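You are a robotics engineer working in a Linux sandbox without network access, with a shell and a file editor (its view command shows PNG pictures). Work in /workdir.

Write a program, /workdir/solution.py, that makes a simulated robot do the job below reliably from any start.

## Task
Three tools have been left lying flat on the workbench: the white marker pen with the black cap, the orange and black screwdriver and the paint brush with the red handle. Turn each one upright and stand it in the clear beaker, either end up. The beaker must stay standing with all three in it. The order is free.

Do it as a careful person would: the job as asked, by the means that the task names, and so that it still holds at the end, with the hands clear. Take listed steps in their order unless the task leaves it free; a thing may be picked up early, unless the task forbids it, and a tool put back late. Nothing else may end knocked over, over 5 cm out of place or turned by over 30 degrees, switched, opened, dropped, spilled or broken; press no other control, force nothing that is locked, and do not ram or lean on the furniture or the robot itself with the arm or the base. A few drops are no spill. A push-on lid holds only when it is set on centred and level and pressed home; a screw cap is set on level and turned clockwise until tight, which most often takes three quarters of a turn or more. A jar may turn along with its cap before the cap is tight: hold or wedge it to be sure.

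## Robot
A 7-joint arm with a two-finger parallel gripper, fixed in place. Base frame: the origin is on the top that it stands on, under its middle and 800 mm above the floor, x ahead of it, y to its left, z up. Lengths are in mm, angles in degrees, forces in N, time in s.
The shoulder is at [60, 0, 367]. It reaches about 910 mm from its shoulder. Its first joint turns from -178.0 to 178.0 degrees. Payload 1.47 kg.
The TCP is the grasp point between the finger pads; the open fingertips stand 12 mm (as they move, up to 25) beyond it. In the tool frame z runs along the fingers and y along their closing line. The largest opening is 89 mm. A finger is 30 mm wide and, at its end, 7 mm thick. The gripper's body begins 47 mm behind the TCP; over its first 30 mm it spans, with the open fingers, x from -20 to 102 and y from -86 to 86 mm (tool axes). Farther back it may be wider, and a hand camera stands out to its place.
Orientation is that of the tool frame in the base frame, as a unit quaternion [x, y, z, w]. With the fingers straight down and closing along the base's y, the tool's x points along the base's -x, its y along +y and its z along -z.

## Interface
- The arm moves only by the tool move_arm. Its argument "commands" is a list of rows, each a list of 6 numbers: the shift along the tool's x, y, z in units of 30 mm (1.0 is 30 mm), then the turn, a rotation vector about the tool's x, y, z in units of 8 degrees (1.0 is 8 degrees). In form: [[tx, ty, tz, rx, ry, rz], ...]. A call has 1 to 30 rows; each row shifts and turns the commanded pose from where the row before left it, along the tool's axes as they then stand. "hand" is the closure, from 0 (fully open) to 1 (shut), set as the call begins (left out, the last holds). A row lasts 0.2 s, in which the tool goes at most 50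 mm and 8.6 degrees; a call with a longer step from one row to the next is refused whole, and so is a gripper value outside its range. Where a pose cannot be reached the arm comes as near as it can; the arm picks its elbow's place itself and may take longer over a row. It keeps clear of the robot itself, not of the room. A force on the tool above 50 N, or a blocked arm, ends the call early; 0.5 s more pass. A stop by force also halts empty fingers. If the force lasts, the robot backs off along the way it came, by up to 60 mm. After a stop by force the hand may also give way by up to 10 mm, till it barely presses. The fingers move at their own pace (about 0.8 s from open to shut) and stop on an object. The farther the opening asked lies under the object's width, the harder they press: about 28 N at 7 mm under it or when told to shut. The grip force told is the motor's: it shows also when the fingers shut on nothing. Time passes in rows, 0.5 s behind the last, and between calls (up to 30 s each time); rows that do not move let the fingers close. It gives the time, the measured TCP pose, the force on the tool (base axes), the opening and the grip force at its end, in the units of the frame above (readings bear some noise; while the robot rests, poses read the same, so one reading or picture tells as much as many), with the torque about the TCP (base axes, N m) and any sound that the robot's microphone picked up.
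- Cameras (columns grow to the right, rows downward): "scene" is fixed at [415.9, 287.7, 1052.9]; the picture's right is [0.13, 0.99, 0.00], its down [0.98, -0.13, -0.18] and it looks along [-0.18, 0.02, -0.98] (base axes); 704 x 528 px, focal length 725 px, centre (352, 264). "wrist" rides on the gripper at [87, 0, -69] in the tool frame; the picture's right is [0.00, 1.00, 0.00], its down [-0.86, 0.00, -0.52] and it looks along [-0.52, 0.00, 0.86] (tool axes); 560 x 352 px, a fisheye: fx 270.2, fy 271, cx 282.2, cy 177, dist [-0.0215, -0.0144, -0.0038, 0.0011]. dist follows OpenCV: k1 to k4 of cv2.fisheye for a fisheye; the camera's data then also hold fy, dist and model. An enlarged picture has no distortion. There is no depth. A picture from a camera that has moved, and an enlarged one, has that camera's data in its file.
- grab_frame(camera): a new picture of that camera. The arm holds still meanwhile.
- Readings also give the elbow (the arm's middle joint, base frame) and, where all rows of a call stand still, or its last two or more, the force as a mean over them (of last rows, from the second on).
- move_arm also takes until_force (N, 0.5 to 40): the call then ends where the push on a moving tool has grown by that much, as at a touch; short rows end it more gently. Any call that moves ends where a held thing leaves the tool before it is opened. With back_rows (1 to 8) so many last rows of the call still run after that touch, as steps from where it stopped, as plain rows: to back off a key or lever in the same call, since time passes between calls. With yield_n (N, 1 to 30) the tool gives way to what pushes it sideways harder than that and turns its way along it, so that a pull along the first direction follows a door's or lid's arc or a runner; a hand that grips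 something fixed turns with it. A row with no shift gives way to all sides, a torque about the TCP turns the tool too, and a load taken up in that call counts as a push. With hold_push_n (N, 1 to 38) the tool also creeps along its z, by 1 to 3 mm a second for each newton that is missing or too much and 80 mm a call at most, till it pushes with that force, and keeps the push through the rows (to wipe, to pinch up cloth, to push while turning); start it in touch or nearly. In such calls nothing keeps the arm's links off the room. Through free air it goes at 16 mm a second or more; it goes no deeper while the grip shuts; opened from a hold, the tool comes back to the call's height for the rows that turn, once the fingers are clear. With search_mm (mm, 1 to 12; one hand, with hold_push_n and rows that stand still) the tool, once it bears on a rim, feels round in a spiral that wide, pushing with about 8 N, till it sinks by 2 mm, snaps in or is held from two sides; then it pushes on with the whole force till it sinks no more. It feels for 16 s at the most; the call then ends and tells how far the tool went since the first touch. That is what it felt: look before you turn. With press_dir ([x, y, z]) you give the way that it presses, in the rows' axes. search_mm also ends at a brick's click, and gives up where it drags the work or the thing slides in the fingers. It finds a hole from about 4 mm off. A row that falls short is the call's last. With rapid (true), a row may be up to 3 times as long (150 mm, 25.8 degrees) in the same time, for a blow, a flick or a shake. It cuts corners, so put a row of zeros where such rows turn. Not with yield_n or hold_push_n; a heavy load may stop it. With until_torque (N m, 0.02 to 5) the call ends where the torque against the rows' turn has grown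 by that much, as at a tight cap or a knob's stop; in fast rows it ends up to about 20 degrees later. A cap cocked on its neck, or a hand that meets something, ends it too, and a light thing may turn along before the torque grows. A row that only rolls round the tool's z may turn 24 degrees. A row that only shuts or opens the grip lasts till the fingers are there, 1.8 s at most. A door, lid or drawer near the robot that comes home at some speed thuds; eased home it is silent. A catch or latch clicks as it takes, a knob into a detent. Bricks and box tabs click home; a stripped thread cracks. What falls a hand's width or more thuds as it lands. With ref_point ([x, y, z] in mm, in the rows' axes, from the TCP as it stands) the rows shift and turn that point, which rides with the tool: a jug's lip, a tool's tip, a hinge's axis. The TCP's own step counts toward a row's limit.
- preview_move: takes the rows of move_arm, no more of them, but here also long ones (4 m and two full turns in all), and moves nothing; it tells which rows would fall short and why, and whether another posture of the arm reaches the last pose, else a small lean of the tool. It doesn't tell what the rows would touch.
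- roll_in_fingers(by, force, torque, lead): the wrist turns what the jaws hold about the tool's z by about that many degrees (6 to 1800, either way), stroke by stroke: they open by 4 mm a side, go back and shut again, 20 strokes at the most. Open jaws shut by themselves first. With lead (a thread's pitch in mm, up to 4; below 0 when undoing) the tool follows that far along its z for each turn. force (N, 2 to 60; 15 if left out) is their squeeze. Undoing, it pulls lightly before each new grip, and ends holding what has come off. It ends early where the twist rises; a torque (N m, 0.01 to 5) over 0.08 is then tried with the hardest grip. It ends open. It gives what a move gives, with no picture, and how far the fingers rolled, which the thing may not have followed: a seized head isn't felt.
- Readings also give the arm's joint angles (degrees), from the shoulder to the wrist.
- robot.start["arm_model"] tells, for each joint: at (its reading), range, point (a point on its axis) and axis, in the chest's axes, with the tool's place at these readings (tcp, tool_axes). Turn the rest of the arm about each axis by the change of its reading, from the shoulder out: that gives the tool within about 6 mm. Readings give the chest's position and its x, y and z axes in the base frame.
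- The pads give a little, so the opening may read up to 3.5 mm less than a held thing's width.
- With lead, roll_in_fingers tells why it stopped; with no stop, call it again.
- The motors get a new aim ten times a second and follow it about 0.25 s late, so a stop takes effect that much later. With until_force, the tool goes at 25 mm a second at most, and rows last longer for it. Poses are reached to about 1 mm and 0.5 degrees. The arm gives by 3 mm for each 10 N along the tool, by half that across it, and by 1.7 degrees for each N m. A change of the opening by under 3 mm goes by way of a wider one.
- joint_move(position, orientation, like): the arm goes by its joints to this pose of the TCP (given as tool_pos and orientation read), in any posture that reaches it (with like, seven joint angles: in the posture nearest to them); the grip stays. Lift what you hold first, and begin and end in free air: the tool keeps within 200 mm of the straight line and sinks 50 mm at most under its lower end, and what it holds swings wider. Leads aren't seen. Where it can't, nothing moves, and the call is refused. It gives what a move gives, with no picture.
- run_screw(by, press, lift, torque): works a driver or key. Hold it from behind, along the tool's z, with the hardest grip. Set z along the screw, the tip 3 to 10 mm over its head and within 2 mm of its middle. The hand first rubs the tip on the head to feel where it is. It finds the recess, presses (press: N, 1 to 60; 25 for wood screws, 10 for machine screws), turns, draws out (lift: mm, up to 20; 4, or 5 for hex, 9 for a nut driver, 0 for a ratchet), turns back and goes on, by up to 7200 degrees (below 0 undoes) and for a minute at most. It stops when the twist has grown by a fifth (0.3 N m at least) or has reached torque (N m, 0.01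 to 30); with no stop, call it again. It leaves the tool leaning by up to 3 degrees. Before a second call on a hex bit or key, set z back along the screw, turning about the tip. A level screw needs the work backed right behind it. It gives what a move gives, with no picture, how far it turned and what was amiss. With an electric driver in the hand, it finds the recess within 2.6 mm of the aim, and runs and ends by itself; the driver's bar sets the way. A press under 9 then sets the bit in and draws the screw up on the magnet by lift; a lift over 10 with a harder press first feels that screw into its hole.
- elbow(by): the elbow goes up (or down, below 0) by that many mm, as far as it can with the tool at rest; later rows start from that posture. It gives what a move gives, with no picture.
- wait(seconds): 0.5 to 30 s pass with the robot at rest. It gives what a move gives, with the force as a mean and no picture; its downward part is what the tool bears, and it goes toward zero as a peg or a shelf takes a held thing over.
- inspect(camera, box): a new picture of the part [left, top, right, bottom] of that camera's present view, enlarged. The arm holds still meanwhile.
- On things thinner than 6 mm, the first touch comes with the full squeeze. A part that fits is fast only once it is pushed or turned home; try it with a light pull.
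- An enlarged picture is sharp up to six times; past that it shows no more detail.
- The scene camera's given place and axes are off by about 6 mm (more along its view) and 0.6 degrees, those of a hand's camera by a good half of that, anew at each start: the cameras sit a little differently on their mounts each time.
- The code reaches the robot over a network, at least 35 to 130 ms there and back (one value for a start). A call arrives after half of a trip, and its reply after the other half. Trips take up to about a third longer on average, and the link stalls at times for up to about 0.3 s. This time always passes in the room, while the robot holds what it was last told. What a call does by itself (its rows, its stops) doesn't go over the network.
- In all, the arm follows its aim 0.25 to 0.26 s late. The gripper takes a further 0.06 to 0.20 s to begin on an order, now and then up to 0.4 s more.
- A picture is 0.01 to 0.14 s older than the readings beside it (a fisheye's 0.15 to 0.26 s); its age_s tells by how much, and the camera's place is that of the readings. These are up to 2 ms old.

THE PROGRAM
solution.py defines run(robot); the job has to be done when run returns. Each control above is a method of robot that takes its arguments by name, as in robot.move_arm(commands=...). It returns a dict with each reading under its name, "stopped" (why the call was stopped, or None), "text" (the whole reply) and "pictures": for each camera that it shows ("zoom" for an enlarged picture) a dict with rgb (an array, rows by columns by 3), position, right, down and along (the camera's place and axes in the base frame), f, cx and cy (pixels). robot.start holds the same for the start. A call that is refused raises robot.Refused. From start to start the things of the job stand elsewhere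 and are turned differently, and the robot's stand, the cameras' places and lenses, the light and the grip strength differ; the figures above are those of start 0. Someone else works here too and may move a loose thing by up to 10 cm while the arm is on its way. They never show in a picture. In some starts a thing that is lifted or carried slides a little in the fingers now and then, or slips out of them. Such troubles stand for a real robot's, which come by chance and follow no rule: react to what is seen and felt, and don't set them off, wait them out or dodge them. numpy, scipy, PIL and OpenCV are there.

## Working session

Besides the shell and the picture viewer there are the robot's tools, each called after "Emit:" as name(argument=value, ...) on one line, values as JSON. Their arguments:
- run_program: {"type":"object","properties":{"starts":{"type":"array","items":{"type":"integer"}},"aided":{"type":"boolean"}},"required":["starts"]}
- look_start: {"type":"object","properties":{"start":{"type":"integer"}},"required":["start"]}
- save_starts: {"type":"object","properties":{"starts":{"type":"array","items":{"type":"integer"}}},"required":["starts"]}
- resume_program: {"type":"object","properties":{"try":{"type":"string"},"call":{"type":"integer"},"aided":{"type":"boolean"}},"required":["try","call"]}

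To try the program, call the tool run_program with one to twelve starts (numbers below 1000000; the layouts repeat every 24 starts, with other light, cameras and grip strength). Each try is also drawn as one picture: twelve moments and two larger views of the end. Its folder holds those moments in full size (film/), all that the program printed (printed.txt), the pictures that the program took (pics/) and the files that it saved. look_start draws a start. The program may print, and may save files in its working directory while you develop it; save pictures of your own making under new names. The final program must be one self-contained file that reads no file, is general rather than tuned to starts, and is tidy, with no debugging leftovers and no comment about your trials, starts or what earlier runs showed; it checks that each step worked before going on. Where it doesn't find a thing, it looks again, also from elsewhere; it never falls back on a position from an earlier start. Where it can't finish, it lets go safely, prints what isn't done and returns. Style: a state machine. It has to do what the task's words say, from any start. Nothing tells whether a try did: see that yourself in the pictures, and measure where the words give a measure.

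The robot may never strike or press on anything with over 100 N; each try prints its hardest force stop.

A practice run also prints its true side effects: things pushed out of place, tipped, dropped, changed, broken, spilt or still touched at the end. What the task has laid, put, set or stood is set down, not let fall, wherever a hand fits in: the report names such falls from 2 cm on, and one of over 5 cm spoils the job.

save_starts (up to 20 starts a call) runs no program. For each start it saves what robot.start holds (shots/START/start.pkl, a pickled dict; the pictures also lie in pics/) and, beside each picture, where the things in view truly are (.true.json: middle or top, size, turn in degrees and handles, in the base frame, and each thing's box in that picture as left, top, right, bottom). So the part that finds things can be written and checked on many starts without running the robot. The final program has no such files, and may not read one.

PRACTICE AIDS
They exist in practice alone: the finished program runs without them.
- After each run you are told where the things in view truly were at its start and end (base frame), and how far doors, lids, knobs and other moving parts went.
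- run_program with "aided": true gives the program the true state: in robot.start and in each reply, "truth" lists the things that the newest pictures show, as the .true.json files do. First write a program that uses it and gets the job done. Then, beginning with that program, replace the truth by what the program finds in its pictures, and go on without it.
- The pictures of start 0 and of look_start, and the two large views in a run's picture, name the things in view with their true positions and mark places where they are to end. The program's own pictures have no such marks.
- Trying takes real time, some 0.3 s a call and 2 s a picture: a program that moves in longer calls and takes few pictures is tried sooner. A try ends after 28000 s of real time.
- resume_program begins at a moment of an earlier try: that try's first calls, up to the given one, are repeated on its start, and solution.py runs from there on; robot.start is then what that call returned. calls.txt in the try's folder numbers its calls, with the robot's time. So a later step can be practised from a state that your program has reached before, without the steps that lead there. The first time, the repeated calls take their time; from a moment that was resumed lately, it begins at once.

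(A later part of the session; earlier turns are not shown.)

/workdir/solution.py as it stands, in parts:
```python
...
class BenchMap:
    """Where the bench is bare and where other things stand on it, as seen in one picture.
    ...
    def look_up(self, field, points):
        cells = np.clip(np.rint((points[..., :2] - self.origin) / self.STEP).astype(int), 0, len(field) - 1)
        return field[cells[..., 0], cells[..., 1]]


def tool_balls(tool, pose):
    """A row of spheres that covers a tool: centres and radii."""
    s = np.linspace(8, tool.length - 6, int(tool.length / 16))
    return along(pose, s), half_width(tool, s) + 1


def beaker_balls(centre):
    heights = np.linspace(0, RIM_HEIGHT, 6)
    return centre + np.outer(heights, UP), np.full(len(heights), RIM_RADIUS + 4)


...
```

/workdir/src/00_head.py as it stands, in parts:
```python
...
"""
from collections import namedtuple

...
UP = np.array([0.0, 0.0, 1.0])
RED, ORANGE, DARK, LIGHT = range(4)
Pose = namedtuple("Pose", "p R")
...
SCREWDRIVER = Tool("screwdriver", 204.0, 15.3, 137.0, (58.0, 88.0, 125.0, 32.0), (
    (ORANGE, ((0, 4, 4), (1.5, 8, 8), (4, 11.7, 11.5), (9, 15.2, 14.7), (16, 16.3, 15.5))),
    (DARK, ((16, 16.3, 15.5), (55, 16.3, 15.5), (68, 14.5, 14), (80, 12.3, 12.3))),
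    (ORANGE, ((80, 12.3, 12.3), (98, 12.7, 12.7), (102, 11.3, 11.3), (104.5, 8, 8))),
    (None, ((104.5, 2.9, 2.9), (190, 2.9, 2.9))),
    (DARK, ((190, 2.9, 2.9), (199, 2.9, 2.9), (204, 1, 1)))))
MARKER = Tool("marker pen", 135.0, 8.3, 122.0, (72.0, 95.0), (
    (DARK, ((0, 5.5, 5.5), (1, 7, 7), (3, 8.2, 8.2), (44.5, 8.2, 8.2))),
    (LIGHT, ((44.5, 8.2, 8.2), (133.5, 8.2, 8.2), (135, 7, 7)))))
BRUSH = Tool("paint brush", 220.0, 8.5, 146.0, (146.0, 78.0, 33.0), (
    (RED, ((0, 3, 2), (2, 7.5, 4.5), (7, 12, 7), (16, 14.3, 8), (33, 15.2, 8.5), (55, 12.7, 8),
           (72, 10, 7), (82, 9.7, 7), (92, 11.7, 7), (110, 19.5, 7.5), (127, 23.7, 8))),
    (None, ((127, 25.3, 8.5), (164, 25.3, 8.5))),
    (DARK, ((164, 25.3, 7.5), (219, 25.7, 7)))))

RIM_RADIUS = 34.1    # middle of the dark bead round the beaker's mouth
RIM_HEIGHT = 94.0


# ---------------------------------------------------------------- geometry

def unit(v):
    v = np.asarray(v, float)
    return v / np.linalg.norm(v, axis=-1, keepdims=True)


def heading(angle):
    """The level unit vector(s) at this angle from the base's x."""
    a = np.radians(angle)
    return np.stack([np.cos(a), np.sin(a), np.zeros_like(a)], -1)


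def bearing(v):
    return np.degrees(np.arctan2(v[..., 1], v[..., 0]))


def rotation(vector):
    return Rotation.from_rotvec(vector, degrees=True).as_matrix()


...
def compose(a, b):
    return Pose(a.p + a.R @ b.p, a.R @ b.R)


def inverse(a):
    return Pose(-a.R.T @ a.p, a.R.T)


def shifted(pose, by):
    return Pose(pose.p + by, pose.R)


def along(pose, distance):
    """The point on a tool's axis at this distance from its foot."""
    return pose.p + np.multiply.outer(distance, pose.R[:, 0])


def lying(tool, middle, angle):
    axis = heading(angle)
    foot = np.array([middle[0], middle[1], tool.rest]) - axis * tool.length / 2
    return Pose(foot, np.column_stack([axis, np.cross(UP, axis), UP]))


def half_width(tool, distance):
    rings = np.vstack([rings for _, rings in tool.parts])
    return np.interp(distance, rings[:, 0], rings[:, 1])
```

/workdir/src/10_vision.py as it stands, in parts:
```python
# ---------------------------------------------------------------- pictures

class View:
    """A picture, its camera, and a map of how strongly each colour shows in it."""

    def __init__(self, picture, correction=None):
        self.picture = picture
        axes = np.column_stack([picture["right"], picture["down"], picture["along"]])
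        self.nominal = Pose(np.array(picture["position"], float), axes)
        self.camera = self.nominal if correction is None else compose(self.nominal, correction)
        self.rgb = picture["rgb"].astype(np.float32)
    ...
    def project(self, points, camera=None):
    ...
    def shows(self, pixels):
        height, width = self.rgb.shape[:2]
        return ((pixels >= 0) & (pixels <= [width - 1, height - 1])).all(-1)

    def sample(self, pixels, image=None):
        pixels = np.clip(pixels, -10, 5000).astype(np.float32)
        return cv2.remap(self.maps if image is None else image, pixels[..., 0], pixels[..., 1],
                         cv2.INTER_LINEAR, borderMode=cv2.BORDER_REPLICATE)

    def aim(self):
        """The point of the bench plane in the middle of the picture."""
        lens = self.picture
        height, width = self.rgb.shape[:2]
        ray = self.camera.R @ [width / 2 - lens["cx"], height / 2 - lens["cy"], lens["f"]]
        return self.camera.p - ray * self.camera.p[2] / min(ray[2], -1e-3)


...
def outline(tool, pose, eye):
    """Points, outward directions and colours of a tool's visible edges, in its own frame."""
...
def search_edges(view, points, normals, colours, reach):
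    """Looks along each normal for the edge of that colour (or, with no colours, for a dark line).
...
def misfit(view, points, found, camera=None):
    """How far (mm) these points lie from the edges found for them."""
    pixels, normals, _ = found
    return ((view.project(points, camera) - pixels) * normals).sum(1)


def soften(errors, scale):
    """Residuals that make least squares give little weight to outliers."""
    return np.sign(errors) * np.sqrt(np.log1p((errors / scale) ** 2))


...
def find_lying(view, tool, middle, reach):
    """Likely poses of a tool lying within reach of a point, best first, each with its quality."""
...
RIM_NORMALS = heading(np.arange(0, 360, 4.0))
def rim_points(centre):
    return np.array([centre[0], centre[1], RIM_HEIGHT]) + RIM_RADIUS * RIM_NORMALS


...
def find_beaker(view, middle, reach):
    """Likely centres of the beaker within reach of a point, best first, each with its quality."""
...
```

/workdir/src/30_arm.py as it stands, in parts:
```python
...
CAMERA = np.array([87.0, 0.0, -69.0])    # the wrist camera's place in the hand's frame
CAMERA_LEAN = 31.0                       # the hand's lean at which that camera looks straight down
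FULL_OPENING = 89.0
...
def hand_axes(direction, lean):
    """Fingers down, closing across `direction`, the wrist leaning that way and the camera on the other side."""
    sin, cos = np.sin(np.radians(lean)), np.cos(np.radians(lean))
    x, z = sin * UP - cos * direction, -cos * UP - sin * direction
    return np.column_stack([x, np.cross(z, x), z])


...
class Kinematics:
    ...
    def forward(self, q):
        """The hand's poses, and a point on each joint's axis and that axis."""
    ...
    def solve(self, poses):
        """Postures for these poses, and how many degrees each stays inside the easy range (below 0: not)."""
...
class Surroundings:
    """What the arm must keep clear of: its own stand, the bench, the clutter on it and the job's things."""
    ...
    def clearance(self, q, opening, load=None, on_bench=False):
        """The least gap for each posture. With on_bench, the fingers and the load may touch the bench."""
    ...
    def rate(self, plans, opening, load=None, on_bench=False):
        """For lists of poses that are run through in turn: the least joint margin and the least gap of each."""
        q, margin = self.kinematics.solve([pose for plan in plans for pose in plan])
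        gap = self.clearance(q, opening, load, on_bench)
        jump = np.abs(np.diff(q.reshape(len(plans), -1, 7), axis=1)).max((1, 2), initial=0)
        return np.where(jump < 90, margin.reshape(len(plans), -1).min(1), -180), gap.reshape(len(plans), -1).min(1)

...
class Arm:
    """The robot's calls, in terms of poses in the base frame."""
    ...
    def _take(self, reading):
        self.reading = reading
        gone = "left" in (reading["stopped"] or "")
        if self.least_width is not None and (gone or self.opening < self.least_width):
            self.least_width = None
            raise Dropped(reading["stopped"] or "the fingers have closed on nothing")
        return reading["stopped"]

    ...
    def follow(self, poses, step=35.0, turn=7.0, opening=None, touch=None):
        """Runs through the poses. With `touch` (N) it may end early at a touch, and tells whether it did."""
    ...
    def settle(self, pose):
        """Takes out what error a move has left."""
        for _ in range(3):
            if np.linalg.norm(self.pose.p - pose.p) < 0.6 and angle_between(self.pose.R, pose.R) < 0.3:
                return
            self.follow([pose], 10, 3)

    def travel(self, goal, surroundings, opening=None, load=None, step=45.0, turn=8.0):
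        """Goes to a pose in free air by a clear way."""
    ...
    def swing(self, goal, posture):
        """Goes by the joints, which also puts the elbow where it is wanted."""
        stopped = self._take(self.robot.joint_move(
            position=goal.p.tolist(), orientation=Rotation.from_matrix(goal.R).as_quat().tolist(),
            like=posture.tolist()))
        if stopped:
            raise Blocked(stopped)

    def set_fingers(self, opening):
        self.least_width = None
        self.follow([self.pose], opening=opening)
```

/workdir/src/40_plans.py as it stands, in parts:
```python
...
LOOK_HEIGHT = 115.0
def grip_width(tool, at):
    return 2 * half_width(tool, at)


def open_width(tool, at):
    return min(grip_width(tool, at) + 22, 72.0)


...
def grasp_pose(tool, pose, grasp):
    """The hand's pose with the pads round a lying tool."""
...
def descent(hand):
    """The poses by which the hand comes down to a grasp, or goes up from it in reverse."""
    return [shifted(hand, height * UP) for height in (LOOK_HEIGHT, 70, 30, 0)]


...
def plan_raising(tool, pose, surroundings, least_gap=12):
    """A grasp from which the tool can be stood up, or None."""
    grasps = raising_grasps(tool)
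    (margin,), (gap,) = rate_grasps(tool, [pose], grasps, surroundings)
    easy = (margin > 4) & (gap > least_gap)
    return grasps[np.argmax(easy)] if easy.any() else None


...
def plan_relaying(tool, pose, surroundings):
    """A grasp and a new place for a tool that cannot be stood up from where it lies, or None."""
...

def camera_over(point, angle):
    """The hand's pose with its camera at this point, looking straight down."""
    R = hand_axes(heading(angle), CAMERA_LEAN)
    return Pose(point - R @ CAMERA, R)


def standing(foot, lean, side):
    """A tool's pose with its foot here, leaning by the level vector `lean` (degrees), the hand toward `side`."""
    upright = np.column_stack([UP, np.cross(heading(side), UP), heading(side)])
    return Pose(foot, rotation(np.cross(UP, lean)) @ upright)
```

View /workdir/runs/006_start1/film.png

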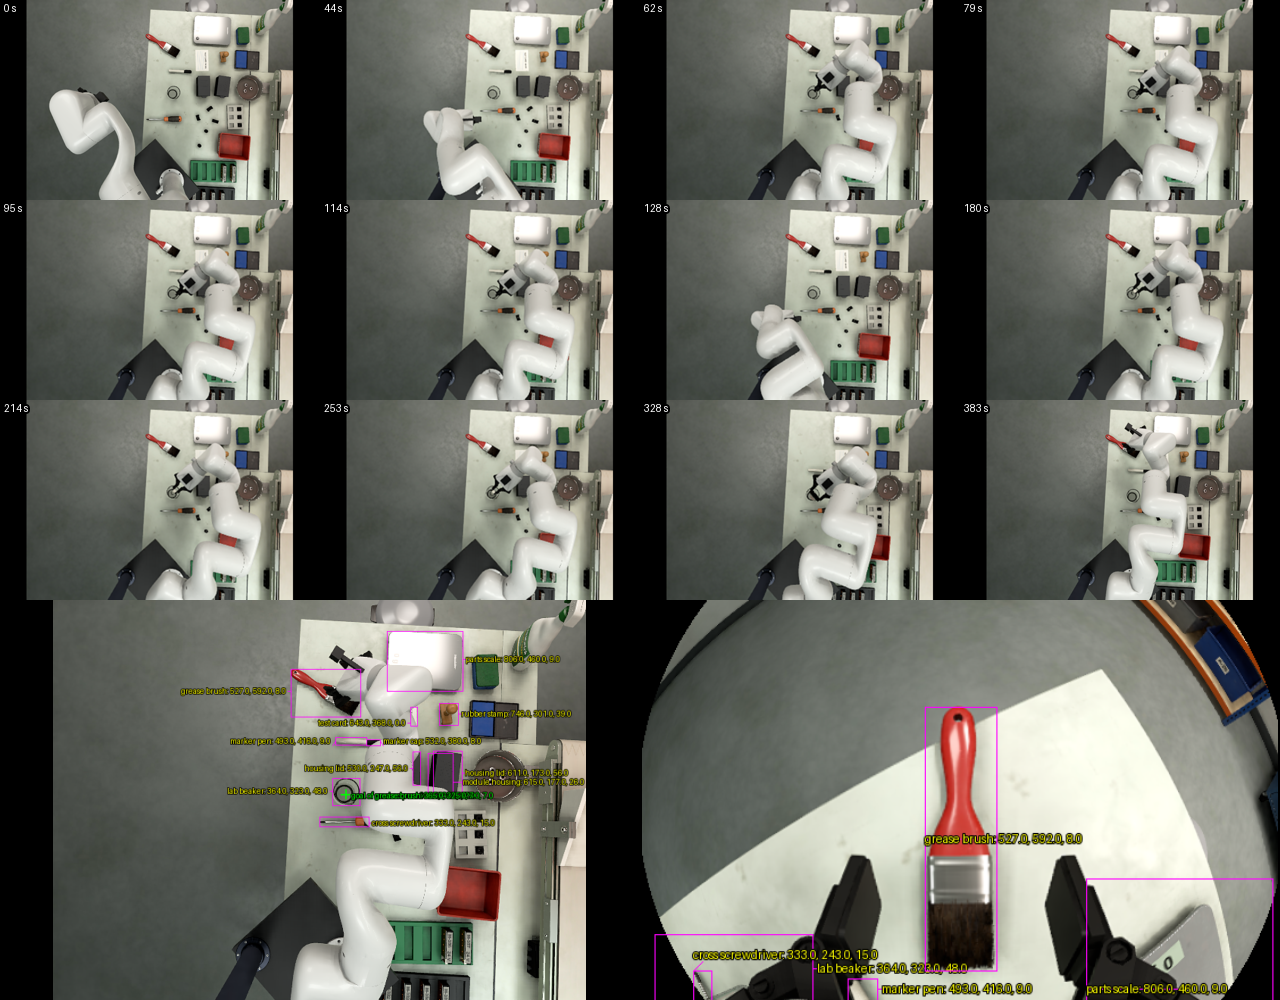

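```bash
cd /workdir; python - <<'E'
p='src/00_head.py'; s=open(p).read()
s=s.replace("from collections import namedtuple","from collections import Counter, namedtuple")
s=s.replace('''RIM_HEIGHT = 94.0
''','''RIM_HEIGHT = 94.0
BORE_RADIUS = 30.8   # the room inside the beaker
FLOOR_HEIGHT = 3.5
''')
s=s.replace('8.3, 122.0,','8.3, 118.0,')
s=s.replace('''def half_width(tool, distance):
    rings = np.vstack([rings for _, rings in tool.parts])
    return np.interp(distance, rings[:, 0], rings[:, 1])
''','''def standing(foot, mouth, side):
    """A tool's pose(s) about the beaker's centre, with its axis through these points (x, y) of the floor
    and of the mouth, and its z toward the angle `side`, from where the hand holds it."""
    foot, mouth = np.insert(foot, 2, FLOOR_HEIGHT, -1), np.insert(mouth, 2, RIM_HEIGHT, -1)
    x = unit(mouth - foot)
    y = unit(np.cross(heading(side), x))
    return Pose(foot, np.stack([x, y, np.cross(x, y)], -1))


def at_mouth(pose):
    """Where (x, y) a standing tool's axis passes the height of the rim."""
    return along(pose, (RIM_HEIGHT - pose.p[2]) / pose.R[2, 0])[:2]


def half_width(tool, distance, thickness=False):
    rings = np.vstack([rings for _, rings in tool.parts])
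    return np.interp(distance, rings[:, 0], rings[:, 2 if thickness else 1])
''')
s=s.replace('''RIM_RADIUS = 34.1''','''TOOLS = (SCREWDRIVER, MARKER, BRUSH)    # in the order in which they go in

RIM_RADIUS = 34.1''').replace("(219, 25.7, 7)))))\n\nTOOLS","(219, 25.7, 7)))))\nTOOLS")
open(p,'w').write(s)

p='src/40_plans.py'; s=open(p).read()
s=s[:s.index('def camera_over')]+'''def camera_at(point, angle, lean=CAMERA_LEAN):
    """The hand's pose with its camera at this point. With less lean, the view swings from down toward `angle`."""
    R = hand_axes(heading(angle), lean)
    return Pose(point - R @ CAMERA, R)


def watching(beaker, side):
    """The hand's pose for a view into the beaker from that side."""
    return camera_at(beaker + 225 * heading(side) + 190 * UP, side + 180, -30)


'''
open(p,'w').write(s)
E
cat > src/45_beaker.py <<'E'
# ---------------------------------------------------------------- room in the beaker

def swept_section(tool, distance):
    """Half width and half thickness, where the part that goes into the beaker counts as thick as it gets."""
    thickest = np.where(distance < RIM_HEIGHT, 33.0, distance)
    return half_width(tool, thickest), half_width(tool, thickest, thickness=True)


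def room_in_beaker(tool, poses, contents):
    """The gaps to the wall and the contents of a tool standing in these poses: the least, and that at the mouth."""
    s = np.r_[np.linspace(8, 92, 6), np.arange(104, tool.length, 14.0)]
    width, radii = swept_section(tool, s)
    across = np.outer([-1, 1], width - radii)
    local = np.column_stack([np.tile(s, 2), across.ravel(), np.zeros(across.size)])
    centres, radii = poses.p[..., None, :] + local @ np.swapaxes(poses.R, -1, -2), np.tile(radii, 2)
    gaps = np.where(local[:, 0] < RIM_HEIGHT, BORE_RADIUS - np.linalg.norm(centres[..., :2], axis=-1), np.inf)
    for other, pose in contents.items():
        nearest = np.clip((centres - pose.p) @ pose.R[:, 0], 0, other.length)
        size = swept_section(other, nearest - 10)[0]
        gaps = np.minimum(gaps, np.linalg.norm(centres - along(pose, nearest), axis=-1) - size)
    gaps = gaps - radii
    return gaps.min(-1), gaps[..., np.abs(local[:, 0] - RIM_HEIGHT) < 20].min(-1)


def roomiest_lines(tool, contents, sides):
    """For each side, the line (x, y at the floor; x, y at the mouth) with most room for the tool, and its merit."""
    random = np.random.default_rng(0)
    lines = np.tile(random.uniform(-24, 24, (len(sides), 300, 2)), 2)
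    for scatter in (8, 5, 3, 1.5, 0.7, 0):
        least, mouth = room_in_beaker(tool, standing(lines[..., :2], lines[..., 2:], sides[:, None]), contents)
        merit = least + mouth / 2 - np.linalg.norm(lines[..., :2] - lines[..., 2:], axis=-1) / 20
        best = np.take_along_axis(lines, np.argsort(-merit)[:, :15, None], 1)
        lines = np.concatenate([best, np.repeat(best, 19, 1) + random.normal(0, scatter, (len(sides), 285, 4))], 1)
    return best[:, 0], merit.max(1)


def ways_to_rest(tool, line, side, contents):
    """Ways (lists of lines) from the line of entry to a steady lean that leaves room for the next tool."""
    foot, mouth = line[:2], line[2:]
    wall = BORE_RADIUS - swept_section(tool, np.array(50.0))[1] - 0.5

    def fits(trial):
        return room_in_beaker(tool, standing(trial[:2], trial[2:], side), contents)[0] > 0

    if not contents:
        away = -heading(side)[:2]
        return [[np.r_[(wall - 9) * away, wall * away]]]
    if tool is not MARKER:
        leaning = [np.r_[share * foot, wall * unit(mouth)] for share in np.linspace(0.4, 1, 13)]
        return [[next(filter(fits, leaning), line)]]
    ways = []
    for sense in (1, -1):
        way = [line]
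        for turn in np.arange(0, 150, 4.0):
            trial = (wall - 0.5) * heading(bearing(mouth) + sense * np.array([max(turn - 38, 0), turn]))[:, :2].ravel()
            if turn > 20 and not fits(trial):
                break
            way.append(trial)
        ways.append(way[::-1][::4][::-1])
    return ways


Insertion = namedtuple("Insertion", "side line way")


def hand_for(line, side, beaker, held, height=0.0):
    """The hand's pose with the held tool on this line, drawn up along it by `height`."""
    pose = standing(line[:2], line[2:], side)
    return compose(Pose(beaker + along(pose, height), pose.R), inverse(held))


def plan_insertion(tool, held, beaker, contents, surroundings, sides):
    """The side, line and way to rest that suit both the beaker's contents and the arm, or None."""
    lines, merits = roomiest_lines(tool, contents, sides if tool is BRUSH else sides[:1])
    lines, merits = np.resize(lines, (len(sides), 4)), np.resize(merits, len(sides))
    options, plans, scores = [], [], []
    for side, line, merit in zip(sides, lines, merits):
        for way in ways_to_rest(tool, line, side, contents):
            rest = hand_for(way[-1], side, beaker, held)
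            options.append(Insertion(side, line, way))
            plans.append([hand_for(line, side, beaker, held, height) for height in (110, 55, 0)]
                         + [rest, shifted(rest, 80 * heading(side))])
            scores.append(3 * merit + len(way) / 2)
    margin, gap = surroundings.rate(plans, grip_width(tool, tool.grip) + 8)
    scores += np.minimum(margin, 25) / 3 + np.minimum(gap, 8)
    if not contents:    # the later tools come from about the same side, and lower
        around = [[shifted(hand_for(np.zeros(4), side + by, beaker, held), -10 * UP) for by in (-45, -20, 0, 20, 45)]
                  for side in sides]
        later_margin, later_gap = surroundings.rate(around, 30)
        scores += np.clip(later_margin, -20, 25) / 2 + np.minimum(later_gap, 12) / 2
    scores = np.where((margin > 2) & (gap > -9), scores, -np.inf)
    return options[np.argmax(scores)] if np.isfinite(scores.max()) else None


E
cat > src/15_eyes.py <<'E'
def find_standing(views, tool, beaker, expected):
    """A tool's pose about the centre of the beaker that it stands in, and its quality."""
    wall = BORE_RADIUS - half_width(tool, 33.0, thickness=True)
    ring = heading(np.arange(0, 360, 30.0))[:, :2]
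    guesses = [standing(foot, mouth, bearing(expected.R[:, 2]))
               for foot in (np.zeros(2), *(0.9 * wall * ring)) for mouth in wall * ring]

    def fit(guess):
        pose, quality = fit_tool(views, tool, shifted(guess, beaker), (1.5, 8, 8, 15 * (tool is BRUSH), 8, 8),
                                 0.0, (5, 3, 2), tool.length - 20 * (tool is SCREWDRIVER))
        pose = shifted(pose, -beaker)
        inside = max(np.linalg.norm(pose.p[:2]), np.linalg.norm(at_mouth(pose))) < wall + 6
        return pose, quality * inside

    def likeness(guess):
        pose, strength = shifted(guess, beaker), []
        for view in views:
            points, normals, colours = outline(tool, pose, view.camera.p)
            strength.append(search_edges(view, pose.p + points @ pose.R.T, normals @ pose.R.T, colours, 4)[2].mean())
        return np.mean(strength)

    best = fit(expected)
    if best[1] < SURE:
        best = max([best] + [fit(guess) for guess in sorted(guesses, key=likeness)[-5:]], key=lambda fit: fit[1])
    return best


def plain_side(view, centre):
    """1 if the room beside the bench is to the left of the picture's middle as seen from `centre`, else -1."""
    edges = np.hypot(*np.gradient(cv2.GaussianBlur(view.maps[..., LIGHT], (0, 0), 1.5))) > 0.02

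    def busy(sense):
        angles = bearing(view.aim() - centre) + sense * np.arange(10, 70, 0.5)
        pixels = view.project(centre + np.arange(300, 750, 5.0)[:, None, None] * heading(angles))
        shown = view.shows(pixels)
        return view.sample(pixels, edges.astype(np.float32))[shown].mean() if shown.any() else 1.0

    return min((1, -1), key=busy)


class Eyes:
    """The two cameras, each with the correction that has been found for its mounting."""

    def __init__(self, robot):
        self.robot = robot
        self.scene_shift = np.zeros(3)
        self.wrist_correction = None

    def scene(self):
        view = View(self.robot.grab_frame(camera="scene")["pictures"]["scene"])
        view.camera = shifted(view.camera, self.scene_shift)
        return view

    def wide(self):
        return View(self.robot.grab_frame(camera="wrist")["pictures"]["wrist"], self.wrist_correction)

    def close(self):
        return View(self.robot.inspect(camera="wrist", box=[110, 5, 450, 345])["pictures"]["zoom"],
                    self.wrist_correction)

    def calibrate(self, views, centres):
        """Finds the wrist camera's mounting from views of the rim. Gives the beaker's centre, or None."""
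        found = [search_edges(view, rim_points(centre), RIM_NORMALS, None, 2.5) for view, centre in zip(views, centres)]

        def errors(x):
            correction = Pose(x[2:5], rotation(x[5:]))
            return np.concatenate([misfit(view, rim_points(x), edges, compose(view.nominal, correction))
                                   for view, edges in zip(views, found)])

        strength = np.concatenate([edges[2] for edges in found])
        x, spread = np.r_[np.mean(centres, 0)[:2], np.zeros(6)], np.repeat([3.0, 0.25], 3)
        for scale in (4, 1):
            x = least_squares(lambda x: np.r_[strength * soften(errors(x), scale), x[2:] / spread], x).x
        if np.linalg.norm(x[2:5]) > 12 or np.average(np.abs(errors(x)) < 1.2, weights=strength) < 0.7:
            return None
        self.wrist_correction = Pose(x[2:5], rotation(x[5:]))
        return np.r_[x[:2], 0.0]


E
python - <<'E'
p='/workdir/src/10_vision.py'; s=open(p).read()
s=s.replace('''class View:''','''SURE, LIKELY = 0.62, 0.42    # qualities of a fit: a find anywhere, and a find where the thing was expected


class View:''',1)
open(p,'w').write(s)
E
cat > src/50_job.py <<'E'
# ---------------------------------------------------------------- the job

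class Job:
    """The state machine. Each state is a method that returns the next state, or None at the end."""
    MOST_PICKS = 7       # for each tool
    MOST_STEPS = 250

    def __init__(self, robot):
        self.robot, self.arm, self.eyes = robot, Arm(robot), Eyes(robot)
        first = View(robot.start["pictures"]["scene"])
        self.work_area = first.aim()
        self.plain_side = plain_side(first, self.arm.kinematics.shoulder)
        self.bench = self.beaker = None
        self.lying, self.stood = {}, {}    # poses: on the bench, and about the beaker's centre
        self.given_up = {}
        self.picks, self.misses = Counter(), Counter()
        self.tool = self.grasp = self.place = self.held = self.insertion = self.pick_pose = None

    def run(self):
        state = self.survey
        for _ in range(self.MOST_STEPS):
            try:
                state = state()
            except Dropped as trouble:
                print(f"The {self.tool.name} has left the fingers: {trouble}")
                state = self.after_drop
            except (Blocked, self.robot.Refused) as trouble:
                print(f"The arm is held up: {trouble}")
                state = self.after_block
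            if state is None:
                return
        self.finish()

    # -------- what is where

    def surroundings(self, without=None, beaker=True):
        things = [tool_balls(tool, pose) for tool, pose in self.lying.items() if tool is not without]
        things += [tool_balls(tool, shifted(pose, self.beaker)) for tool, pose in self.stood.items()]
        return Surroundings(self.arm.kinematics, self.bench, self.beaker if beaker else None, things)

    def wanted(self):
        return [tool for tool in TOOLS if tool not in self.stood and tool not in self.given_up]

    def spot_beaker(self, view, reach):
        """The beaker's centre in this view: where it was last, or else within reach of there; or None."""
        if self.beaker is not None:
            centre, quality = fit_rim(view, self.beaker, (8, 4, 2))
            if quality > LIKELY:
                return centre
        found = find_beaker(view, view.aim() if self.beaker is None else self.beaker, reach)
        return found[0][0] if found and found[0][1] > 0.5 else None

    def spot_lying(self, view, tool, reach):
        """A lying tool's pose in this view: where it was last, or else within reach of there; or None."""
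        last = self.lying.get(tool)
        if last is not None:
            pose, quality = fit_tool([view], tool, last, (15, 15, 0, 0, 0, 10), tool.length / 2, (10, 5, 2))
            if quality > SURE:
                return pose
        found = find_lying(view, tool, view.aim() if last is None else along(last, tool.length / 2), reach)
        return found[0][0] if found and found[0][1] > SURE else None

    def feel_held(self, view):
        """Brings the held tool's pose in the hand up to date. Tells whether it is there."""
        hand, grip = self.arm.pose, (-self.held.R.T @ self.held.p)[0]
        pose, quality = fit_tool([view], self.tool, compose(hand, self.held), (8, 0.7, 2, 0, 6, 1), grip, (12, 6, 3, 2),
                                 grip - 12)
        if quality > LIKELY:
            self.held = compose(inverse(hand), pose)
        return quality > LIKELY

    def look(self):
        self.arm.rest()
        return self.eyes.close()

    def park(self, turn):
        """Folds the arm away beside the bench, out of the scene camera's way."""
        kinematics, around = self.arm.kinematics, self.surroundings()
        middle = bearing(self.work_area - kinematics.shoulder)
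        q = np.array([[middle + self.plain_side * by, -22, 0, 132, 0, 70, 0] for by in np.linspace(turn, 0, 12)])
        q = q[np.argmax(around.clearance(q, FULL_OPENING) > 25)]
        hand = kinematics.forward(q[None])[0]
        goal = Pose(hand.p[0], hand.R[0])
        if self.bench is None and self.arm.pose.p[2] > 300:
            self.arm.swing(goal, q)
        else:
            self.arm.travel(goal, around)

    # -------- states: finding things

    def survey(self):
        """Looks over the bench with the scene camera."""
        self.park(25 if self.misses["survey"] % 2 else 45)
        view = self.eyes.scene()
        beaker = self.spot_beaker(view, 500 if self.beaker is None else 140)
        if beaker is not None and (self.beaker is None or np.linalg.norm(beaker - self.beaker) > 8):
            self.beaker = beaker
        missing = []
        for tool in self.wanted():
            pose = self.spot_lying(view, tool, 140 if tool in self.lying else 500)
            if pose is None:
                missing.append(tool)
                self.lying.pop(tool, None)
            else:
                self.lying[tool] = pose
        known = [tool_balls(tool, pose) for tool, pose in self.lying.items()]
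        known += [tool_balls(tool, shifted(pose, self.beaker)) for tool, pose in self.stood.items()]
        self.bench = BenchMap(view, known + ([] if self.beaker is None else [beaker_balls(self.beaker)]))
        if missing or self.beaker is None:
            self.misses["survey"] += 1
            return self.survey if self.misses["survey"] % 2 else self.search
        self.misses["survey"] = 0
        return self.calibrate if self.eyes.wrist_correction is None else self.choose

    def search(self):
        """Looks for what is missing with the wrist camera, from several places over the bench."""
        shoulder = self.arm.kinematics.shoulder
        middle = bearing(self.work_area - shoulder)
        for reach, turn in ((480, 0), (330, 0), (640, 0), (560, -22), (400, -35), (560, 22)):
            missing = [tool for tool in self.wanted() if tool not in self.lying]
            if not missing and self.beaker is not None:
                break
            goal = camera_at(shoulder + reach * heading(middle + turn) + 420 * UP, middle + turn + 180)
            if self.arm.kinematics.solve([goal])[1][0] < 0:
                continue
            self.arm.travel(goal, self.surroundings(), FULL_OPENING)
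            view = self.look()
            if self.beaker is None:
                self.beaker = self.spot_beaker(view, 300)
            for tool in missing:
                pose = self.spot_lying(view, tool, 300)
                if pose is not None:
                    self.lying[tool] = pose
        if self.beaker is None:
            self.given_up.update({tool: "the beaker was not found" for tool in self.wanted()})
            return self.finish
        self.given_up.update({tool: "it was not found" for tool in self.wanted() if tool not in self.lying})
        return self.calibrate if self.eyes.wrist_correction is None else self.choose

    def calibrate(self):
        """Looks at the beaker's rim from several headings, which shows how both cameras sit."""
        middle = bearing(self.beaker - self.arm.kinematics.shoulder)
        views, centres, seen_at = [], [], self.beaker
        for turn, lean in ((90, CAMERA_LEAN), (180, -10), (270, CAMERA_LEAN)):
            back = np.tan(np.radians(CAMERA_LEAN - lean)) * 170 * heading(middle + turn)
            goal = camera_at(self.beaker + (RIM_HEIGHT + 180) * UP - back, middle + turn, lean)
            if self.arm.kinematics.solve([goal])[1][0] < 0:
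                continue
            self.arm.travel(goal, self.surroundings(), FULL_OPENING)
            view = self.look()
            centre = self.spot_beaker(view, 140)
            if centre is not None:
                views.append(view)
                centres.append(centre)
                self.beaker = centre
        centre = self.eyes.calibrate(views, centres) if len(views) > 1 else None
        if centre is None:
            self.misses["calibrate"] += 1
            if self.misses["calibrate"] < 4:
                self.beaker = self.beaker if views else None
                return self.survey
            self.eyes.wrist_correction = Pose(np.zeros(3), np.eye(3))
            return self.survey
        self.beaker = centre
        if np.linalg.norm(centre - seen_at) < 35:
            self.eyes.scene_shift += centre - seen_at
        return self.survey

    # -------- states: picking up

    def choose(self):
        """Takes the next tool in hand, in thought: stand it up from where it lies, or first lay it elsewhere."""
        for tool in self.wanted():
            if self.picks[tool] >= self.MOST_PICKS:
                self.given_up[tool] = "it would not be picked up and put in"
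                continue
            around, pose = self.surroundings(without=tool), self.lying[tool]
            grasp, place = plan_raising(tool, pose, around), None
            if grasp is None:
                grasp, place = plan_relaying(tool, pose, around) or (plan_raising(tool, pose, around, 0), None)
            if grasp is not None:
                self.tool, self.grasp, self.place = tool, grasp, place
                return self.approach
        self.given_up.update({tool: "the hand cannot get at it" for tool in self.wanted()})
        return self.review

    def approach(self):
        """Looks at the tool from just above, and comes down round it."""
        tool, expected = self.tool, self.lying[self.tool]
        self.picks[tool] += 0.25
        above = descent(grasp_pose(tool, expected, self.grasp))[0]
        self.arm.travel(above, self.surroundings(), open_width(tool, self.grasp.at))
        pose = self.spot_lying(self.look(), tool, 130)
        if pose is None:
            return self.survey
        self.lying[tool] = pose
        if displacement(tool, expected, pose) > 9:
            return self.choose
        hand = grasp_pose(tool, pose, self.grasp)
        self.arm.follow(descent(hand)[1:2])
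        touched = self.arm.follow([shifted(hand, 2 * UP)], 5, touch=6)
        seen = None if touched else self.spot_lying(self.look(), tool, 110)
        if seen is None or displacement(tool, pose, seen) > 6:
            self.arm.follow([shifted(self.arm.pose, LOOK_HEIGHT * UP)])
            return self.survey
        self.lying[tool] = seen
        return self.grip

    def grip(self):
        """Closes the fingers, lifts the tool and makes sure of it."""
        tool, grasp, pose = self.tool, self.grasp, self.lying[self.tool]
        self.picks[tool] += 0.75
        self.pick_pose = grasp_pose(tool, pose, grasp)
        self.arm.settle(self.pick_pose)
        self.arm.set_fingers(0)
        if not -4 < self.arm.opening - grip_width(tool, grasp.at) < 5:
            return self.let_go
        self.arm.least_width = 0.6 * self.arm.opening
        self.held = compose(inverse(self.pick_pose), Pose(pose.p, rotation(pose.R[:, 0] * grasp.roll) @ pose.R))
        self.arm.follow([shifted(self.pick_pose, 12 * UP)], 6)
        self.arm.follow([shifted(self.pick_pose, 80 * UP)], 18)
        del self.lying[tool]
        if self.place is not None:
            return self.lay_down
        return self.carry if self.feel_held(self.look()) else self.put_back

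    def lay_down(self):
        """Lays the held tool in its new place."""
        hand = grasp_pose(self.tool, self.place, self.grasp)
        load = tool_balls(self.tool, self.held)
        self.arm.travel(shifted(hand, 80 * UP), self.surroundings(), load=load, step=30, turn=6)
        self.arm.follow([shifted(hand, 45 * UP)], 15)
        self.arm.follow([shifted(hand, 8 * UP)], 5, touch=7) or self.arm.follow([shifted(hand, -UP)], 2, touch=4)
        self.lying[self.tool] = self.place
        return self.let_go

    def put_back(self):
        """Lays the held tool down where it came from, for a new try."""
        self.place = self.picked_from
        return self.lay_down

    def let_go(self):
        """Opens the fingers on the bench and goes up."""
        self.arm.set_fingers(open_width(self.tool, self.grasp.at))
        self.held = None
        self.arm.follow([shifted(self.arm.pose, 25 * UP)], 8)
        self.arm.follow([shifted(self.arm.pose, 95 * UP)])
        return self.survey

    # -------- states: standing a tool in the beaker

    def carry(self):
        """Turns the tool upright beside the beaker and looks at both."""
        tool, around = self.tool, self.surroundings()
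        plan = plan_insertion(tool, self.held, self.beaker, self.stood, around, np.arange(0, 360, 15.0))
        if plan is None:
            return self.put_back
        spots = [-75 * -heading(plan.side) + by * heading(plan.side + 90) for by in (-62, 62)]
        goals = [hand_for(np.tile(spot[:2], 2), plan.side, self.beaker, self.held, 108) for spot in spots]
        margin, gap = around.rate([[goal] for goal in goals], self.arm.opening)
        room = self.bench.look_up(self.bench.room, self.beaker + np.array(spots))
        goal = goals[np.argmax(np.minimum(margin, 12) + np.minimum(gap, 20) + np.minimum(room, 40) / 3)]
        self.arm.travel(goal, around, load=tool_balls(tool, self.held), step=30, turn=6)
        view = self.look()
        if not self.feel_held(view):
            return self.put_back
        beaker = self.spot_beaker(view, 130)
        if beaker is None:
            return self.put_back
        moved, self.beaker = np.linalg.norm(beaker - self.beaker), beaker
        if moved > 15:
            return self.carry
        for other, expected in self.stood.items():
            pose, quality = find_standing([view], other, beaker, expected)
            if quality > SURE:
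                self.stood[other] = pose
        sides = plan.side + np.arange(-30, 31, 7.5)
        self.insertion = plan_insertion(tool, self.held, beaker, self.stood, self.surroundings(), sides) or plan
        return self.insert

    def insert(self):
        """Lowers the tool along its line, by feel, until it is just above the beaker's floor."""
        side, line, _ = self.insertion

        def hand(height):
            return hand_for(line, side, self.beaker, self.held, height)

        self.arm.follow([shifted(hand(112), 45 * heading(side)), hand(112)], 12, 4)
        if not self.feel_held(self.look()):
            return self.put_back
        self.arm.settle(hand(102))
        for height, step in ((72, 2.0), (6, 3.5)):
            if self.arm.follow([hand(height)], step, touch=2.5) and self.arm.follow([hand(height)], 1.5, touch=2.5):
                break
        self.feel_held(self.look())
        height = compose(self.arm.pose, self.held).p[2] - FLOOR_HEIGHT
        if height < 14:
            return self.release
        print(f"The {self.tool.name} meets something {height:.0f} mm above the beaker's floor.")
        self.arm.follow([hand(112)], 6)
        self.arm.follow([shifted(hand(112), 70 * heading(side))], 15)
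        self.misses[self.tool] += 1
        return self.carry if self.misses[self.tool] % 3 else self.put_back

    def release(self):
        """Leans the tool where it is to stay, sets it on the floor, opens the fingers and draws back."""
        tool, (side, _, way) = self.tool, self.insertion
        self.arm.follow([hand_for(line, side, self.beaker, self.held, 5) for line in way], 3, 1.5)
        rest = hand_for(way[-1], side, self.beaker, self.held)
        self.arm.follow([shifted(rest, -5 * UP)], 1.0, touch=2)
        self.stood[tool] = shifted(compose(self.arm.pose, self.held), -self.beaker)
        self.arm.set_fingers(grip_width(tool, tool.grip) + (22 if tool is BRUSH else 10))
        self.held = None
        self.arm.follow([shifted(self.arm.pose, 35 * heading(side) + 6 * UP)], 6)
        self.arm.follow([shifted(self.arm.pose, 55 * heading(side) + 15 * UP)], 20)
        return self.check

    def check(self):
        """Looks into the beaker from two sides, for where its contents have come to rest."""
        views, centres = [], []
        for turn in (-40, 40, 0, -80, 80):
            goal = watching(self.beaker, self.insertion.side + turn)
            (margin,), (gap,) = self.surroundings().rate([[goal]], FULL_OPENING)
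            if len(views) < 2 and margin > 2 and gap > 10:
                self.arm.travel(goal, self.surroundings(), FULL_OPENING)
                view = self.look()
                centre = self.spot_beaker(view, 130)
                if centre is not None:
                    views.append(view)
                    centres.append(centre)
        if views:
            self.beaker = np.mean(centres, 0)
            for tool, expected in list(self.stood.items()):
                pose, quality = find_standing(views, tool, self.beaker, expected)
                if quality > LIKELY:
                    self.stood[tool] = pose
        return self.survey if self.wanted() else self.review

    # -------- states: trouble, and the end

    def after_drop(self):
        self.held = None
        self.lying.pop(self.tool, None)
        self.arm.set_fingers(self.arm.opening + 25)
        return self.survey

    def after_block(self):
        self.misses["block"] += 1
        if self.misses["block"] > 8:
            return self.finish
        self.arm.follow([shifted(self.arm.pose, 60 * UP)], 15)
        return self.survey if self.held is None else self.put_back

    def review(self):
        return self.finish

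    def finish(self):
        self.park(45)
        for tool in TOOLS:
            if tool not in self.stood:
                print(f"Not done: the {tool.name} is not in the beaker; {self.given_up.get(tool, 'it took too long')}.")


def run(robot):
    Job(robot).run()
E
python - <<'E'
p='/workdir/src/00_head.py'; s=open(p).read()
s=s.replace('''def lying(tool''','''def displacement(tool, a, b):
    """How far the tool's ends lie apart in two poses."""
    ends = np.array([0, tool.length])
    return np.linalg.norm(along(a, ends) - along(b, ends), axis=1).max()


def lying(tool''')
open(p,'w').write(s)
p='/workdir/src/50_job.py'; s=open(p).read()
s=s.replace("self.insertion = self.pick_pose = None","self.insertion = self.picked_from = None")
s=s.replace("        self.pick_pose = grasp_pose(tool, pose, grasp)\n","        hand, self.picked_from = grasp_pose(tool, pose, grasp), pose\n").replace("self.pick_pose","hand")
s=s.replace("-75 * -heading","75 * heading")
open(p,'w').write(s)
p='/workdir/src/30_arm.py'; s=open(p).read()
s=s.replace('''    def set_fingers(''','''    def rest(self):
        self._take(self.robot.wait(seconds=0.5))

    def set_fingers(''')
s=s.replace('''gone = "left" in (reading["stopped"] or "")''','''gone = "left" in (reading.get("stopped") or "")''').replace('''        return reading["stopped"]''','''        return reading.get("stopped")''')
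open(p,'w').write(s)
E
cat > dev/debug.py <<'E'


# ================= development wrapper =================
import pickle as _pk, time as _time
np.set_printoptions(linewidth=200,suppress=True,precision=1)
_TN={'screwdriver':'cross screwdriver','marker pen':'marker pen','paint brush':'grease brush'}
_LOG=[]; _S={'truth':None,'n':0,'job':None}
class _Spy:
    def __init__(s,robot): s._r=robot; s.start=robot.start; s.Refused=robot.Refused
    def __getattr__(s,name):
        f=getattr(s._r,name)
        def call(**kw):
            r=f(**kw); _S['n']+=1
            if r.get('truth') is not None: _S['truth']=r['truth']
            if r.get('stopped'): print('      [stop]',name,r['stopped'][:110],'F',r.get('force'))
            if 'hear' in r.get('text','') or 'sound' in r.get('text',''): print('      [sound]',[l for l in r['text'].split('\n') if 'sound' in l or 'hear' in l])
            for p in r.get('pictures',{}).values(): p['truth']=r.get('truth'); p['n']=_S['n']
            return r
        return call
def _true(view,name):
    return next((a for a in view.picture.get('truth') or [] if a['name']==name),None)
def _terr(view,tool,pose):
    t=_true(view,_TN[tool.name])
    if t is None: return ''
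    c=along(pose,75.5 if tool is MARKER else tool.length/2); tilt=np.degrees(np.arcsin(np.clip(pose.R[2,0],-1,1)))
    return 'err %s tilt %.1f (true %s)'%(c-np.array(t['centre']),tilt,t['tilt']-90 if tool is MARKER else t['tilt'])
def _slim(v): return dict(picture=v.picture,camera=tuple(v.camera))
def _wrap_state(name):
    f=getattr(Job,name)
    def g(self):
        t0=_time.time(); print('%5.0f #%d == %s'%(self.arm.reading['t'],_S['n'],name), self.tool.name if self.tool else '', (self.grasp,'RELAY' if self.place is not None else '') if name=='approach' else (self.insertion.side,self.insertion.line,self.insertion.way[-1]) if name=='insert' else '')
        r=f(self)
        if name in('insert','release') and _S['truth']:
            b=next((a for a in _S['truth'] if a['name']=='lab beaker'),None)
            if b: print('      beaker now',np.array(b['centre'])[:2]-self.beaker[:2],'tilt',b['tilt'])
        return r
    setattr(Job,name,g)
for _n in 'survey search calibrate choose approach grip lay_down put_back let_go carry insert release check after_drop after_block review finish'.split():
    if hasattr(Job,_n): _wrap_state(_n)
_ft=fit_tool; _Q=[]
def fit_tool(*a,**k):
    r=_ft(*a,**k); _Q.append(r[1]); return r
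_fr=fit_rim
def fit_rim(*a,**k):
    r=_fr(*a,**k); _Q.append(r[1]); return r
def _qs():
    s='q %.2f/%d'%(max(_Q) if _Q else -1,len(_Q)); _Q.clear(); return s
_sb=Job.spot_beaker
def _spot_beaker(self,view,reach):
    _Q.clear(); prior=self.beaker; r=_sb(self,view,reach); t=_true(view,'lab beaker')
    print('      beaker',r if r is None else r[:2],_qs(),'' if t is None or r is None else 'err %s'%(r[:2]-t['centre'][:2]))
    _LOG.append(dict(kind='beaker',views=[_slim(view)],prior=prior,result=r)); return r
Job.spot_beaker=_spot_beaker
_sl=Job.spot_lying
def _spot_lying(self,view,tool,reach):
    _Q.clear(); prior=self.lying.get(tool); r=_sl(self,view,tool,reach)
    print('      lying',tool.name,None if r is None else (r.p[:2],round(float(bearing(r.R[:,0])))),_qs(),'' if r is None else _terr(view,tool,r))
    _LOG.append(dict(kind='lying',tool=tool.name,views=[_slim(view)],prior=prior and tuple(prior),result=r and tuple(r))); return r
Job.spot_lying=_spot_lying
_fh=Job.feel_held
def _feel_held(self,view):
    _Q.clear(); prior=self.held; r=_fh(self,view); d=compose(inverse(prior),self.held)
    print('      held',r,_qs(),'foot moved',d.p,'turn',Rotation.from_matrix(d.R).as_rotvec(degrees=True),'w',self.arm.opening,_terr(view,self.tool,compose(self.arm.pose,self.held)))
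    _LOG.append(dict(kind='held',tool=self.tool.name,views=[_slim(view)],prior=tuple(prior),result=tuple(self.held),hand=tuple(self.arm.pose))); return r
Job.feel_held=_feel_held
_fs=find_standing
def find_standing(views,tool,beaker,expected):
    _Q.clear(); pose,q=_fs(views,tool,beaker,expected)
    print('      standing',tool.name,'q %.2f'%q,_qs(),'foot',pose.p,'mouth',at_mouth(pose),'was',expected.p[:2],at_mouth(expected),_terr(views[-1],tool,shifted(pose,beaker)))
    _LOG.append(dict(kind='standing',tool=tool.name,views=[_slim(v) for v in views],beaker=beaker,prior=tuple(expected),result=tuple(pose))); return pose,q
_ec=Eyes.calibrate
def _calibrate(self,views,centres):
    r=_ec(self,views,centres); t=_true(views[-1],'lab beaker')
    print('      calibrated',r,None if r is None else (self.wrist_correction.p,np.round(Rotation.from_matrix(self.wrist_correction.R).as_rotvec(degrees=True),2).tolist()),'' if t is None or r is None else 'err %s'%(r[:2]-t['centre'][:2]))
    _LOG.append(dict(kind='calibrate',views=[_slim(v) for v in views],centres=centres,result=r)); return r
Eyes.calibrate=_calibrate
def run(robot):
    try: Job(_Spy(robot)).run()
    finally: _pk.dump(_LOG,open('log.pkl','wb'))
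E
cat > dev/mk.sh <<'E'
cd /workdir; cat src/*.py dev/debug.py > solution.py; python -c "import solution"
E
sh dev/mk.sh
```

```text
(no output)
```

Emit:
run_program(starts=[1], aided=true)

```text
start 1: the program ran to its end; ended at 502 s after 294 calls; force stops 0; side effects: none; picture: runs/007_start1/film.png
truly, at the start (base frame, mm): marker pen middle [494.0, 411.0, 8.0], turned -135.0 degrees; lab beaker middle [378.0, 334.0, 48.0], turned 74.0 degrees; cross screwdriver middle [242.0, 260.0, 15.0], turned 140.0 degrees; grease brush middle [529.0, 594.0, 8.0], turned -73.0 degrees
truly, at the end (base frame, mm): marker pen middle [501.0, 413.0, 8.0], turned -140.0 degrees; lab beaker middle [377.0, 335.0, 48.0], turned 73.0 degrees; cross screwdriver middle [364.0, 349.0, 106.0], turned 142.0 degrees; grease brush middle [380.0, 329.0, 114.0], turned 128.0 degrees
truly, parts that move: clip jaw turns from 0 (shut) to 20 (open) degrees: -0 at the start, -0 to -0 on the way, -0 at the end; clip jaw turns from 0 (shut) to 20 (open) degrees: -0 at the start, -0 to -0 on the way, -0 at the end; clip jaw turns from 0 (shut) to 20 (open) degrees: -0 at the start, -0 to -0 on the way, -0 at the end; parts scale tare button slides from 0 (shut) to 2 (open) mm: -0 at the start, -0 to -0 on the way, -0 at the end; clip jaw turns from 0 (shut) to 20 (open) degrees: -0 at the start, -0 to -0 on the way, -0 at the end
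true 88)
      beaker None q 0.42/6 
  407 #237 == put_back marker pen 
  407 #237 == lay_down marker pen 
  417 #241 == let_go marker pen 
  421 #244 == survey marker pen 
      beaker None q 0.38/6 
      lying marker pen (array([549.3, 353.9]), 128) q 0.92/1 err [1.6 0.2 0.3] tilt 0.0 (true 0)
      lying paint brush (array([496.9, 702.8]), -73) q 0.99/1 err [-0.4  3.5  0.5] tilt 0.0 (true 0)
  426 #246 == choose marker pen 
  426 #246 == approach paint brush (Grasp(at=146.0, lean=42, roll=0, flipped=False), '')
      lying paint brush (array([497.7, 700.9]), -73) q 0.94/1 err [0.5 1.6 0.5] tilt 0.0 (true 0)
      lying paint brush (array([495.9, 704.8]), -73) q 0.66/1 err [-1.3  5.5  0.5] tilt 0.0 (true 0)
  439 #253 == grip paint brush 
      held True q 1.00/1 foot moved [ 4.5 -1.3  2.2] turn [ 0.  -1.3  0.6] w 51.2 err [0.  1.7 6.4] tilt 1.3 (true 0)
  447 #261 == carry paint brush 
      held True q 1.00/1 foot moved [ 0.1 -1.8 -1.7] turn [ 0.  -1.7  0.2] w 51.2 err [ 6.5 -5.  -1.2] tilt 87.9 (true 89)
      beaker [380.2 334.1] q 0.45/1 err [2.2 0.1]
      standing screwdriver q 0.85 q 0.85/1 foot [-2.7  6.5  2.9] mouth [-13.8  12.7] was [-1.3  2.4] [-14.2  13.1] err [ 0.2 -0.6 -2. ] tilt 82.1 (true 82)
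  455 #264 == insert paint brush (np.float64(300.0), array([  9.8, -16.3,   6.2, -12.5]), array([  9.8, -16.3,   6.2, -12.5]))
      held True q 1.00/1 foot moved [-0.1 -0.1  0.6] turn [ 0.  -0.  -0.2] w 51.2 err [ 5.3 -7.5 -0.5] tilt 86.6 (true 84)
      held True q 0.99/1 foot moved [-0.4  0.1 -0.7] turn [-0.   0.3 -0. ] w 51.2 err [ 5.3 -5.2 -1. ] tilt 86.4 (true 84)
      beaker now [-2.2 -0.1] tilt 0
  471 #274 == release paint brush 
      [stop] move_arm stopped in row 8: the force on the tool changed by as much as was asked; the commanded pose now lies on the ro F [0.2, 0.2, 0.7]
      beaker now [-3.2  0.9] tilt 0
  478 #279 == check paint brush 
      beaker [378.4 337.1] q 0.49/1 err [1.4 2.1]
      beaker None q 0.30/6 
      beaker None q 0.26/6 
      beaker None q 0.42/6 
      standing screwdriver q 0.55 q 0.55/6 foot [-1.8  5.   2.6] mouth [-15.2  13.7] was [-2.7  6.5] [-13.8  12.7] err [-2.1  2.7 -2.9] tilt 80.1 (true 82)
      standing paint brush q 0.69 q 0.69/1 foot [  8.6 -12.8   2. ] mouth [  2.5 -15.5] was [  8.9 -15.6] [  5.6 -12.1] err [-0.3 -8.  -2.3] tilt 85.8 (true 84)
  495 #292 == review paint brush 
  495 #292 == finish paint brush 
Not done: the marker pen is not in the beaker; it would not be picked up and put in.
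```

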